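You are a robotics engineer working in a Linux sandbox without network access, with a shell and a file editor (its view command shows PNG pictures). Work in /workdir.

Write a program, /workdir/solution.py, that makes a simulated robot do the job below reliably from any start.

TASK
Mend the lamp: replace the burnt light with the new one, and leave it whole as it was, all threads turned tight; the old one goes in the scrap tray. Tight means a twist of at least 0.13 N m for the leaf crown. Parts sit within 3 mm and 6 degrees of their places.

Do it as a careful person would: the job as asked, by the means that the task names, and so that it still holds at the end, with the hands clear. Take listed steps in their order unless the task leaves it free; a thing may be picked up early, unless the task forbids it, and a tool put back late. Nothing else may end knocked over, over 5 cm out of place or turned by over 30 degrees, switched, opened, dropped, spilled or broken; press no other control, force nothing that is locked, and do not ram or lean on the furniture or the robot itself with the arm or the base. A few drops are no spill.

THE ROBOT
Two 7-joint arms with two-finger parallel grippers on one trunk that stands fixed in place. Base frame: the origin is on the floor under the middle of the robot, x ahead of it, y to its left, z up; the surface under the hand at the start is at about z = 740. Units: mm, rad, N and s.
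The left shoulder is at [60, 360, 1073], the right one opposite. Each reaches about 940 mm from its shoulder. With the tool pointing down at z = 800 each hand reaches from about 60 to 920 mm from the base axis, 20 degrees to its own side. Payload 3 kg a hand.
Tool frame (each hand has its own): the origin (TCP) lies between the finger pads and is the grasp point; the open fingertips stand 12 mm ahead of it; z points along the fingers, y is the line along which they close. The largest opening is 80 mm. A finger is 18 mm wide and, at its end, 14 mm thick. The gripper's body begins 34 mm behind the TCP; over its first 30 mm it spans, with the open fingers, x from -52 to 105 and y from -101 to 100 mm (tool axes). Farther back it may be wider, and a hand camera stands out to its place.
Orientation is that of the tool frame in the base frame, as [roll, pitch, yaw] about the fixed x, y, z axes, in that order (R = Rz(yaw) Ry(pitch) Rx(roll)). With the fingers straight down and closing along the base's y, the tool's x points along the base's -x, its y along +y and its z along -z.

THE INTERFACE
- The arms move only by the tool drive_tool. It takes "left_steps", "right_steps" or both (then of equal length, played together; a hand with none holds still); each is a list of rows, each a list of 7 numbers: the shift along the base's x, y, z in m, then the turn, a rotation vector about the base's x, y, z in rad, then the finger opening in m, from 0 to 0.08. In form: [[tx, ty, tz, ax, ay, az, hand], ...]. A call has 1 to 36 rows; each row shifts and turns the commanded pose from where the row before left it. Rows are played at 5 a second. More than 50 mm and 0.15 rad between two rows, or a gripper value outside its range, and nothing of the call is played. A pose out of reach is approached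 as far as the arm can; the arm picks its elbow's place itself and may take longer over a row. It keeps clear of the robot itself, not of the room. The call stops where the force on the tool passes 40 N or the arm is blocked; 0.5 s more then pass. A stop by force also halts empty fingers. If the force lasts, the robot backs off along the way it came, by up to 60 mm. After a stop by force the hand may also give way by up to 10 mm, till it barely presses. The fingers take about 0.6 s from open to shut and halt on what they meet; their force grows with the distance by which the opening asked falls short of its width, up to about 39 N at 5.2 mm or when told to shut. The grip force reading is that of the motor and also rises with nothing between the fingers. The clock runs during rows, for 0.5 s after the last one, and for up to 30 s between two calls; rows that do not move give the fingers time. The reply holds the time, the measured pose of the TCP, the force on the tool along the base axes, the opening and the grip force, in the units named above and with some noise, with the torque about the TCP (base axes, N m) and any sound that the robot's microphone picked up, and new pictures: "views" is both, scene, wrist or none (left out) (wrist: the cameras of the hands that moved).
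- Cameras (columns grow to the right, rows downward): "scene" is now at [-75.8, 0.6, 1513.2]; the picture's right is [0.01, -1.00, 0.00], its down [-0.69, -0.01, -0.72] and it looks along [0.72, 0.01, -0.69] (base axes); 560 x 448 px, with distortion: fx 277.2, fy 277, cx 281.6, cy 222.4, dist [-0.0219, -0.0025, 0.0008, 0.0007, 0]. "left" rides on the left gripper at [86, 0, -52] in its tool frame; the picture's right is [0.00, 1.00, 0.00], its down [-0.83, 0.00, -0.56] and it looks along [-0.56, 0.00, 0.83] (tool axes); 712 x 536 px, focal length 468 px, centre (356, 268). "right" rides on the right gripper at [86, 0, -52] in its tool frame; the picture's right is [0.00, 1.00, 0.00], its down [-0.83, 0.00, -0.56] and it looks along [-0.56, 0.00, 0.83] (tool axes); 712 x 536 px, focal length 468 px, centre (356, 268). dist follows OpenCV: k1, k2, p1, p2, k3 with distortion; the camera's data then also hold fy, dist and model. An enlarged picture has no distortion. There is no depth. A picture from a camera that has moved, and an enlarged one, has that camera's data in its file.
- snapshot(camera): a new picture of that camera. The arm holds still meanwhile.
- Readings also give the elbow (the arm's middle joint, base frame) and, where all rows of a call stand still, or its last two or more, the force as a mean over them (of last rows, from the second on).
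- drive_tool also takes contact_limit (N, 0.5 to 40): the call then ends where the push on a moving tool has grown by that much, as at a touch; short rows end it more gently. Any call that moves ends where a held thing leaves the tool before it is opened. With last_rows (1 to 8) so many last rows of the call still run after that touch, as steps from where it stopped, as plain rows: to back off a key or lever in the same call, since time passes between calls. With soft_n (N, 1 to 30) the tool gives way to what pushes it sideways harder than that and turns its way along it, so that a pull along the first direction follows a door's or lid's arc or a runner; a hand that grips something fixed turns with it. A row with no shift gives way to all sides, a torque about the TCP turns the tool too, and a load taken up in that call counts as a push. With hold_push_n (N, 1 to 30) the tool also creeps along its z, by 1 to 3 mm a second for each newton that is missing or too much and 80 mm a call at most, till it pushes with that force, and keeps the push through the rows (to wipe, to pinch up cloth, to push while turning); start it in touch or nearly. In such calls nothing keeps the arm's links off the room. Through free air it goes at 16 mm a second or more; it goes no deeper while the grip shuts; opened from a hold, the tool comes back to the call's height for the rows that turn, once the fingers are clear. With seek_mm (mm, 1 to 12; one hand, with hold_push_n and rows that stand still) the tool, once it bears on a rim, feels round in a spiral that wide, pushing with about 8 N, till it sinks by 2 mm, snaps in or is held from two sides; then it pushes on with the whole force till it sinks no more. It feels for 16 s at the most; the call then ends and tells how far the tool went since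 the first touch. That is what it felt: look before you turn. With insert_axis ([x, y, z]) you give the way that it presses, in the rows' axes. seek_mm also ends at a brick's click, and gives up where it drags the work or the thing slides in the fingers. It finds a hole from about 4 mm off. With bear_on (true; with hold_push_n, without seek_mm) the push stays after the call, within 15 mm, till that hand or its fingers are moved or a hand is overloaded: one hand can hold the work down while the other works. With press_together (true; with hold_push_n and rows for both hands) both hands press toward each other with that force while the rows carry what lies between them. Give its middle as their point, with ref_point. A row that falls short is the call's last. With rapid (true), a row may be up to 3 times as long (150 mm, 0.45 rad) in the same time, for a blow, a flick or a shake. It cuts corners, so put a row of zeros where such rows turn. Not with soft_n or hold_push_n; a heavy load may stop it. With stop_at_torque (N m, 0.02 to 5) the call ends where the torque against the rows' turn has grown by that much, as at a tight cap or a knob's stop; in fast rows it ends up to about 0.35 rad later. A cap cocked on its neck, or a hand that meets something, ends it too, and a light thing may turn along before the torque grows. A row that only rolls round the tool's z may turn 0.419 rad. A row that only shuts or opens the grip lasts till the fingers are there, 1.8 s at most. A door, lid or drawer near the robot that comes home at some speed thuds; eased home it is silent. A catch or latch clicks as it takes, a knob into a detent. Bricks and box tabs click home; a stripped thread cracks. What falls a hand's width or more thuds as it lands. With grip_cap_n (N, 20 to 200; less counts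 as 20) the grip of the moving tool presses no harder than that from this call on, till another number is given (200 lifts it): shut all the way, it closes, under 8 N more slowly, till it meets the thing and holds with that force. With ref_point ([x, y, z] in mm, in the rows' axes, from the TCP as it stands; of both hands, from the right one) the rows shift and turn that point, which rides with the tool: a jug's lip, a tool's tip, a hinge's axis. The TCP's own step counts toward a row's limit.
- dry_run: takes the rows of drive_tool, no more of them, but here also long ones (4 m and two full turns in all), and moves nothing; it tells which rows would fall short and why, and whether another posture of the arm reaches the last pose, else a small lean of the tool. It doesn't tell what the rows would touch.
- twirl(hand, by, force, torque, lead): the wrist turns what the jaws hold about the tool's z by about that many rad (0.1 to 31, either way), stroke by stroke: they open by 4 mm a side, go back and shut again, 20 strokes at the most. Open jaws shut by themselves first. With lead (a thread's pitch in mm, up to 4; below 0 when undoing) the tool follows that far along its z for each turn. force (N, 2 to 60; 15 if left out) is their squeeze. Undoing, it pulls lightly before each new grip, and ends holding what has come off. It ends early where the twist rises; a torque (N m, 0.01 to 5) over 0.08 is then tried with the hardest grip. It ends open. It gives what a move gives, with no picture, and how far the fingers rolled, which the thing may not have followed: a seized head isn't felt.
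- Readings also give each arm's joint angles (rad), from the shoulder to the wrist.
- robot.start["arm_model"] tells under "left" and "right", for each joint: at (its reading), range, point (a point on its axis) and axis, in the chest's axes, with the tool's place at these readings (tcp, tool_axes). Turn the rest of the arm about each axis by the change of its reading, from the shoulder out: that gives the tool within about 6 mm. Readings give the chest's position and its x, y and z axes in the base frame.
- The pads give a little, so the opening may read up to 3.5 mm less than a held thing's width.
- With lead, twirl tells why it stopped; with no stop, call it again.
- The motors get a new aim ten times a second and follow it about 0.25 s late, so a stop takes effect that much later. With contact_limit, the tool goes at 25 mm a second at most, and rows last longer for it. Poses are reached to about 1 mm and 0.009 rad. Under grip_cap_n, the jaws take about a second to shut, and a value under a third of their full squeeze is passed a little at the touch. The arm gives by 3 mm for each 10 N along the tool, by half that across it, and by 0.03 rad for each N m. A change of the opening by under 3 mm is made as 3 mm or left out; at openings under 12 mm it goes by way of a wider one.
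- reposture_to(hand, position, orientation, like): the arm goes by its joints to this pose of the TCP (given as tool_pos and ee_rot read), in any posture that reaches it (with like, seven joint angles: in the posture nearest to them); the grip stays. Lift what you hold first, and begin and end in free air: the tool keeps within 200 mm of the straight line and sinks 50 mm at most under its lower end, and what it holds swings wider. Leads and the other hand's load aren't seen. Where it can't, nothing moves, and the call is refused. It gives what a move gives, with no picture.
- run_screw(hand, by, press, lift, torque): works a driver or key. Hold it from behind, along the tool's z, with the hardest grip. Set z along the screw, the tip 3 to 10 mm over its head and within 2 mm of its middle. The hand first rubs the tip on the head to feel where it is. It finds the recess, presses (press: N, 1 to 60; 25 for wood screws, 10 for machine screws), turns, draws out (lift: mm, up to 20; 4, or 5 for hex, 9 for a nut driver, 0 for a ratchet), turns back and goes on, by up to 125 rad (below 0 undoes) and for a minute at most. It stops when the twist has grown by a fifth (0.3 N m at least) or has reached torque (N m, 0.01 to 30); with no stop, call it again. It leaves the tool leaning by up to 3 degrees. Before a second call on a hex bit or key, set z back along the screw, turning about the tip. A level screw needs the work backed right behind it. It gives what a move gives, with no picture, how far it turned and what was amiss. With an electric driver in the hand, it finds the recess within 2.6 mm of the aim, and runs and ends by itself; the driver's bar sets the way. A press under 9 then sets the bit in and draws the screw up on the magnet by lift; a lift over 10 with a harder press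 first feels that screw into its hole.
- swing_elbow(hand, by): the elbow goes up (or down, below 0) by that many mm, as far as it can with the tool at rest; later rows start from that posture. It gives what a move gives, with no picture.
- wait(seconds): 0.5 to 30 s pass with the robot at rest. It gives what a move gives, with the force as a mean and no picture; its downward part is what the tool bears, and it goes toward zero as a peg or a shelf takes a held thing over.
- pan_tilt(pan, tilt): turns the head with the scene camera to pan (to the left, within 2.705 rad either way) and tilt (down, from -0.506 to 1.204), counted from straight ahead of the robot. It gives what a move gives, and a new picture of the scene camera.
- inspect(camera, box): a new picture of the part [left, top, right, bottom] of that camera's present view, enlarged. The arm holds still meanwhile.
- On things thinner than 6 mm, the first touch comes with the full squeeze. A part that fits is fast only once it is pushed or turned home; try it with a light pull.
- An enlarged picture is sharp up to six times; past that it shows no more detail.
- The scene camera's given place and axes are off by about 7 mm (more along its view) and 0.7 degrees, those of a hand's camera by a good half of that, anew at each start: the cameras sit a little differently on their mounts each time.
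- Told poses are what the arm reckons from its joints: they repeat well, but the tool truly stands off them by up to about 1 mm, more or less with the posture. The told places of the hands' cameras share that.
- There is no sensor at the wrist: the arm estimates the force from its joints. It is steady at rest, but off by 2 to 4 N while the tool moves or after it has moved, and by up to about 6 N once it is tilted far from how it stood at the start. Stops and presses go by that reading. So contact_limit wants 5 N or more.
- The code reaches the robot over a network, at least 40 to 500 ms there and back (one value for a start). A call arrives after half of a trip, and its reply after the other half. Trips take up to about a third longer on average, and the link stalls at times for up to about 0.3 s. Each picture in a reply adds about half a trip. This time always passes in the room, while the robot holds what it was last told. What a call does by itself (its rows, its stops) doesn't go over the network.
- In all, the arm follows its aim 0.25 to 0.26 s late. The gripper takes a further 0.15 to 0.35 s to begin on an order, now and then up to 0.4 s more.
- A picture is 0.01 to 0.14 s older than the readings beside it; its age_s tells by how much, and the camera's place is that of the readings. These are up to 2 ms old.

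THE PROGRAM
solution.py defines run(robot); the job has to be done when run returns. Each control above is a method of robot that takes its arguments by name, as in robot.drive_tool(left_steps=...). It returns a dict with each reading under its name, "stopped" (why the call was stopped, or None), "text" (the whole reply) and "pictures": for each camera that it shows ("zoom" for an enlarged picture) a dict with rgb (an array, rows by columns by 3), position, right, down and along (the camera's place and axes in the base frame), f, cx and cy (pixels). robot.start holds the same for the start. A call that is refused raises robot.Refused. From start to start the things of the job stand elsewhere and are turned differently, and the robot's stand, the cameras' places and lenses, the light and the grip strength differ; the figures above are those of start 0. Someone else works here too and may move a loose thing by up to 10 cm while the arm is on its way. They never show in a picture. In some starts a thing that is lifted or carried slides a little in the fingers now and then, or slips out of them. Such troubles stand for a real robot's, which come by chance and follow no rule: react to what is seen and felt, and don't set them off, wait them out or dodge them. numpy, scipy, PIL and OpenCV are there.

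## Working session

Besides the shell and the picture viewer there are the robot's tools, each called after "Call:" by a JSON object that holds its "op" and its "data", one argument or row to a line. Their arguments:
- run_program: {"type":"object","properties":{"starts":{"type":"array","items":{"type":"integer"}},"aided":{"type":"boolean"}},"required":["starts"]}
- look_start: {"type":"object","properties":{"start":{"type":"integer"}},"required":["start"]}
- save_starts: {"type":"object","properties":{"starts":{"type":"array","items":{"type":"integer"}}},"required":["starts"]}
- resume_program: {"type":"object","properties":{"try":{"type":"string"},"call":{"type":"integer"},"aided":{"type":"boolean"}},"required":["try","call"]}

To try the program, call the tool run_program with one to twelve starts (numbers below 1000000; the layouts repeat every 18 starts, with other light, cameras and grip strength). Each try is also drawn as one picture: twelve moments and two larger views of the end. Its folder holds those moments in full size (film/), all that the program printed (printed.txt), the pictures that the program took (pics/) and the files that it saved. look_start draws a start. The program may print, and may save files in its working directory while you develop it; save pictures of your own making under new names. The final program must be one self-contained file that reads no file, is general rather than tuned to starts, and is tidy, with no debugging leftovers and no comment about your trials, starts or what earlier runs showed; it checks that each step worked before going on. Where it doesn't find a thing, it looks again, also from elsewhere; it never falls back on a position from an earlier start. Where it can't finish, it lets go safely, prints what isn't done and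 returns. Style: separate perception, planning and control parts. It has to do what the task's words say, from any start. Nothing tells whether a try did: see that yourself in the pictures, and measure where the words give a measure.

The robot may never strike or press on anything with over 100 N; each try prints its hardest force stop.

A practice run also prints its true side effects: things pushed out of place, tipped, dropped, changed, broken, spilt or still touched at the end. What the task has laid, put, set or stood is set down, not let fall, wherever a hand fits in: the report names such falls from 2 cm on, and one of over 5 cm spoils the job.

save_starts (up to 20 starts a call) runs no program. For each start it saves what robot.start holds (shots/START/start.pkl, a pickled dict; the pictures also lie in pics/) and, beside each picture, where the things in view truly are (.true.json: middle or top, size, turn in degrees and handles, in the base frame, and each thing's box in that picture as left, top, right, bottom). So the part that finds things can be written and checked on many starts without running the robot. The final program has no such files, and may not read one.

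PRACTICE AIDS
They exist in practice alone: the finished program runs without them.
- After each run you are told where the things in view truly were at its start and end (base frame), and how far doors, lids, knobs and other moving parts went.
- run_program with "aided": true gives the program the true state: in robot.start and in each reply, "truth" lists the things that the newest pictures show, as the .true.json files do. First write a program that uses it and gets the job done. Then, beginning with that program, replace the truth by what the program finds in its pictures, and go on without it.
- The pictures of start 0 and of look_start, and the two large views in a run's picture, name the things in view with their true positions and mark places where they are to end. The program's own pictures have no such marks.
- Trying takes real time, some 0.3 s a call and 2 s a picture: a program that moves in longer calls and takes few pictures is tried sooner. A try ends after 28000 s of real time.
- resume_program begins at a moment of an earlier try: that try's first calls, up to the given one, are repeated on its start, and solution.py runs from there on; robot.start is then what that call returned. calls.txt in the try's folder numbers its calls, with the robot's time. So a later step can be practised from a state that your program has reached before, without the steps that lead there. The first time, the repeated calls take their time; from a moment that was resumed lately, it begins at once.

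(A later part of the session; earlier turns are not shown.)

```bash
cd /workdir && cat dev/a2.py
```

```text
import numpy as np, cv2, pickle, time
from scipy.spatial.transform import Rotation as Rot
def aim(az,lean):
    return (Rot.from_euler('z',az)*Rot.from_euler('y',-lean)).as_matrix()@np.diag([1.,-1,-1])
TR={}; LOG=[]
_p=print; _f=open('log.txt','w')
def print(*a): _p(*a,file=_f,flush=True)
def note(r):
    for t in r.get('truth',[]) or []:
        if 'centre' in t: TR[t['name']]=t
def tr(*names):
    for k,t in TR.items():
        if not names or any(n in k for n in names): print('   T',k,t['centre'],t['yaw'],t['tilt'],t['foot_top_z'])
SKIP=('tool_pos','ee_rot','wrist_force','moment','finger_gap','grip_force','joint angles','elbow','chest','head pan','clock','joints allow','mean force')
LEAN=0.64
class Arm:
    def __init__(s,robot,side):
        s.robot,s.side=robot,side; s.r=robot.start; note(s.r)
        s.sg=1 if side=='left' else -1
        s.sh=np.array([60,360*s.sg]); s.hand=0.08; s.az=np.pi*s.sg
    def radial(s,p): return np.arctan2(p[1]-s.sh[1],p[0]-s.sh[0])
    def dist(s,p): return np.hypot(p[1]-s.sh[1],p[0]-s.sh[0])
    @property
    def p(s): return np.array(s.r[s.side+'_tool_pos'])
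    @property
    def R(s): return Rot.from_euler('xyz',s.r[s.side+'_ee_rot']).as_matrix()
    @property
    def gap(s): return s.r[s.side+'_finger_gap']
    @property
    def q(s):
        R=s.R; az=np.arctan2(R[0,1],-R[1,1]); ref=s.radial(s.p)+s.sg*(np.pi+s.r[s.side+'_joint angles'][6])
        az+=2*np.pi*np.round((ref-az)/2/np.pi)
        return np.array([*s.p,az,np.arctan2(R[2,0],-R[2,2])])
    def upd(s,r,tag=''):
        s.r=r; note(r); S=s.side
        extra=[l[:130] for l in r['text'].split('\n') if not any(k in l.split(':')[0] for k in SKIP)]
        print(f"{r['clock']:.1f} {S[0]} {tag}",np.round(s.q,3).tolist(),'F',r[S+'_wrist_force'],'M',r[S+'_moment'],'gap',r[S+'_finger_gap'],r[S+'_grip_force'],extra or '')
        return r
    def drive(s,rows,tag='',**kw):
        while rows:
            r=s.upd(s.robot.drive_tool(**{s.side+'_steps':rows[:36]},**kw),tag); rows=rows[36:]
            if r['stopped']: break
        return r
    def go(s,*qs,step=45,hand=None,tag='go',**kw):
        if hand is not None: s.hand=hand/1000
        rows=[]; q0=s.q; R0=s.R
        for q in qs:
            d=np.array(q,float)-q0
            n=int(max(1,np.ceil(np.linalg.norm(d[:3])/step),np.ceil(np.hypot(*d[3:])/0.135)))
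            for i in range(n):
                R1=aim(*(q0+d*(i+1)/n)[3:]); w=Rot.from_matrix(R1@R0.T).as_rotvec(); R0=R1
                rows.append([*map(float,d[:3]/n/1000),*map(float,w),float(s.hand)])
            q0=q0+d
        return s.drive(rows,tag,**kw)
    def shift(s,d,step=45,tag='shift',**kw):
        d=np.array(d,float); n=int(max(1,np.ceil(np.linalg.norm(d)/step)))
        return s.drive([[*map(float,d/n/1000),0,0,0,s.hand]]*n,tag,**kw)
    def settle(s,p):
        for i in range(4):
            e=np.array(p[:3])-s.p
            if np.hypot(*e[:2])<0.5: break
            s.shift(e*0.8,tag='settle')
    def grip(s,w,n=1,**kw):
        s.hand=w/1000
        return s.drive([[0]*6+[s.hand]]*n,'grip',**kw)
    def snap(s,tag):
        r=s.robot.snapshot(camera=s.side); note(r); s.keep(tag,r['pictures'][s.side],r.get('truth'))
    def keep(s,tag,pic,truth):
        pic=dict(pic); pic['rgb']=cv2.imencode('.png',pic['rgb'])[1]
        LOG.append(dict(tag=tag,side=s.side,pic=pic,p=s.p,R=s.R,gap=s.gap,truth=truth))
def up(q,dz): return np.array(q,float)+[0,0,dz,0,0]
def at(q,z): q=np.array(q,float); q[2]=z; return q
def gq(xy,z,az,lean,back=0): return np.array([xy[0]-back*np.cos(az),xy[1]-back*np.sin(az),z,az,lean])
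#        seat z, grip height, width, back
P={'brass collar':(835,18,42,1),'citrine shade':(768,58,54,2),'frosted diffuser':(768,59,34,3),'burnt light':(768,17,28,3),'new light':(768,17,28,3),'leaf crown':(849,17,27,0)}
def pick(A,name,xy,z0,az,lean,clear):
    _,h,w,back=P[name]
    for k in range(3):
        q=gq(xy,z0+h,az,lean,back); hov=max(q[2]+50,880 if z0>745 else 0)
        A.go(at(A.q,max(A.p[2],930)),at(q,930),at(q,hov),hand=min(80,w+24)); A.snap('hover '+name); tr(name)
        if z0>745 or np.hypot(*(np.array(TR[name]['centre'][:2])-xy))<1.5: break
        xy=np.array(TR[name]['centre'][:2]); print('MOVED',name)
    A.go(q,step=5,contact_limit=7); A.settle(q); A.snap('open '+name)
    A.grip(0); A.snap('shut '+name); tr(name); off=A.q-gq(xy,0,0,0); off[2]-=z0
    A.shift([0,0,clear-z0],step=8); A.snap('lifted '+name); tr(name)
    return off
def park(A,name,xy,z0,off):
    q=off+[*xy,z0,0,0]
    A.go(at(q,A.p[2]),up(q,10)); A.snap('carried '+name); tr(name); A.settle(up(q,10))
    A.shift([0,0,-13],step=1.5,contact_limit=5,tag='touch'); xy=A.p[:2]-off[:2]
    A.grip(min(80,P[name][2]+16)); A.shift([0,0,50]); A.snap('parked '+name); tr(name)
    return xy
def seat(A,name,xy,off,depth=None):
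    q=off+[*xy,P[name][0],0,0]; top=off+[*xy,868,0,0]
    A.go(at(A.q,top[2]+6),up(top,6),top); A.settle(top); A.snap('over '+name); tr(name)
    A.shift([0,0,-18],step=2,contact_limit=6,tag='enter')
    if name=='leaf crown': return
    A.shift([0,0,q[2]-3-A.p[2]],step=3,contact_limit=6,tag='seat'); A.snap('down '+name); tr(name)
    if name=='new light':
        for i in range(9):
            r=A.drive([[0,0,-0.001,0,0,0,0]]+[[0]*7]*2,'push')
            if 'click' in r['text'] or r['left_wrist_force'][2]>28: break
        A.snap('pushed '+name); tr(name); A.go(q)
    A.grip(min(80,P[name][2]+16)); A.go(at(A.q,max(880,A.p[2]+50)),step=15); A.snap('seated '+name); tr(name)
def strokes(A,n,sign,q,span=4.8):
    m=12; lead=1.0
    for i in range(n):
        turn=[[0,0,sign*lead*span/m/2/np.pi/1000,0,0,sign*span/m,0.0]]*m
        r=A.drive([[0]*7]+turn,'stroke',**({'stop_at_torque':0.25} if sign<0 else {}))
        A.hand=0.04
        if r['stopped']: return
        A.drive([[0]*6+[0.04]]+[[0,0,0,0,0,-sign*span/m,0.04]]*m,'back')
def margins(A,q):
    R=aim(*q[3:]); v=np.array(q[:3])-207*R[:,2]-[*A.sh,1073]; t=R.T@v
    reach=719.4-np.hypot(t[2],np.hypot(t[0],t[1])-88)
    ang=A.sg*np.arctan2(t[1],t[0]); rel=A.sg*(q[3]-A.radial(q)); ang+=2*np.pi*np.round((rel-ang)/2/np.pi)
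    return reach,min(ang+0.51,5.22-ang)
def unwrap(A,q):
    return max(([*q[:3],q[3]+k*2*np.pi,q[4]] for k in (-2,-1,0,1,2)),key=lambda q:margins(A,q)[1])
def plan_pair(L,R,c):
    best=None
    for az in np.arange(-2.4,-0.6,0.05):
        ql=unwrap(L,gq(c,785,az,0.72,3)); rl,jl=margins(L,ql)
        for b in (-0.25,-0.12,0,0.12,0.25):
            for side in (-1,1):
                a2=az+np.pi+b; qr=gq(c,782,a2,0.8,32); qr[:2]+=side*47*np.array([-np.sin(a2),np.cos(a2)])
                if b*side>0: continue
                qr=unwrap(R,qr); rr,jr=margins(R,qr)
                sc=min(rl/30,rr/30,jl/0.2,jr/0.2,1)-0.5*abs(b)
                if best is None or sc>best[0]: best=(sc,np.array(ql),np.array(qr),rl,rr,jl,jr,b,side)
    print('pair',best); return best[1:3]
def pull_light(L,R,c):
    name='burnt light'; ql,qr=plan_pair(L,R,c)
    L.go(at(L.q,930),at(ql,930),at(ql,880),hand=50); L.snap('hover '+name)
    L.go(ql,step=5,contact_limit=7); L.settle(ql); L.snap('open '+name)
    out=qr+[-90*np.cos(qr[3]),-90*np.sin(qr[3]),60,0,0]
    R.go([430,-430,1080,*qr[3:]],at(out,960),out,hand=80); R.go(up(qr,8),step=10); R.snap('holder'); L.snap('holder')
    R.shift([0,0,-14],step=1.5,contact_limit=5)
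    R.drive([[0]*6+[0.08]]*8,'bear',hold_push_n=25,bear_on=True)
    L.grip(0); L.snap('shut '+name); tr(name,'foot'); off=L.q-gq(c,0,0,0); off[2]-=768
    for i in range(12):
        r=L.drive([[0,0,0.001,0,0,0,0]]+[[0]*7]*2,'pull'); print('     holder',r['right_tool_pos'],r['right_wrist_force'])
        if 'pop' in r['text']: break
    L.snap('pulled '+name); tr(name,'foot')
    L.shift([0,0,15],step=5)
    R.go(up(qr,10),out,step=20); R.go(at(out,960),[430,-430,1080,*qr[3:]])
    L.shift([0,0,887-L.p[2]],step=8); L.snap('lifted '+name); tr(name,'foot')
    return off
def job(robot):
    L=Arm(robot,'left'); R=Arm(robot,'right')
    for A in (L,R): A.keep('start',robot.start['pictures'][A.side],robot.start['truth'])
    c=np.array(TR['leaf crown']['centre'][:2]); rad=L.radial(c)
    R.go([430,-430,1080,-np.pi,0])
    b=c-90*np.array([np.cos(rad),np.sin(rad)])
    L.go([*b,1000,rad+np.pi,0]); L.snap('cal')
    for k in range(2):
        L.drive([[0,0,0,0,0,-np.pi/8,0.08]]*4); L.snap('cal')
    L.go([*(b+[0,110]),980,rad,LEAN]); L.snap('cal')
    L.go([*(b+[20,-110]),980,rad,LEAN]); L.snap('cal')
    az0=rad-0.2
    q=gq(c,866,az0,0)
    L.go(at(q,960),at(q,920),hand=50); L.snap('hover leaf crown'); L.go(q,step=10); L.settle(q); L.snap('open leaf crown')
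    strokes(L,6,1,q); L.snap('loose leaf crown'); tr('crown')
    L.upd(robot.twirl(hand='left',by=-20,force=30,lead=-1.0),'twirl'); L.grip(0); L.snap('off leaf crown'); tr('crown')
    off=L.q-gq(c,0,0,0); off[2]-=TR['leaf crown']['foot_top_z'][0]; off[:2]=0
    L.shift([0,0,15],step=5); L.snap('lifted leaf crown')
    u=np.array([np.cos(rad),np.sin(rad)]); v=np.array([-u[1],u[0]])
    spot={'leaf crown':c-170*u+60*v,'brass collar':c-130*u+190*v,'citrine shade':c-10*u+170*v,'frosted diffuser':c-60*u+310*v}
    off[3:]=rad+np.pi,0
    spot['leaf crown']=park(L,'leaf crown',spot['leaf crown'],740,off)
    for name in ['brass collar','citrine shade','frosted diffuser']:
        off=pick(L,name,c,P[name][0],rad,LEAN,870)
        spot[name]=park(L,name,spot[name],740,off)
    off=pull_light(L,R,c)
    t=np.array(TR['scrap tray']['centre'][:2]); t=L.sh+(t-L.sh)*min(1,885/L.dist(t)); off[3]=L.radial(t)
    L.go(off+[*t,870,0,0]); L.snap('tray'); tr('tray')
    t=np.array(TR['scrap tray']['centre'][:2]); t=L.sh+(t-L.sh)*min(1,885/L.dist(t))
    park(L,'burnt light',t,744,off)
    spot['new light']=np.array(TR['new light']['centre'][:2])
    for name in ['new light','frosted diffuser','citrine shade','brass collar']:
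        off=pick(L,name,spot[name],740,rad,LEAN,790)
        seat(L,name,c,off)
    off=pick(L,'leaf crown',spot['leaf crown'],740,rad+4.7,0,790)
    seat(L,'leaf crown',c,off); L.snap('down leaf crown'); tr('crown')
    strokes(L,5,-1,q); L.snap('screwed leaf crown'); tr('crown')
    L.upd(robot.twirl(hand='left',by=25,force=30,lead=1.0,torque=0.2),'twirl'); L.snap('tight leaf crown'); tr()
    L.hand=0.06; L.shift([0,0,70]); L.snap('end')
def run(robot):
    try: job(robot)
    finally: pickle.dump(LOG,open('log.pkl','wb'))
```

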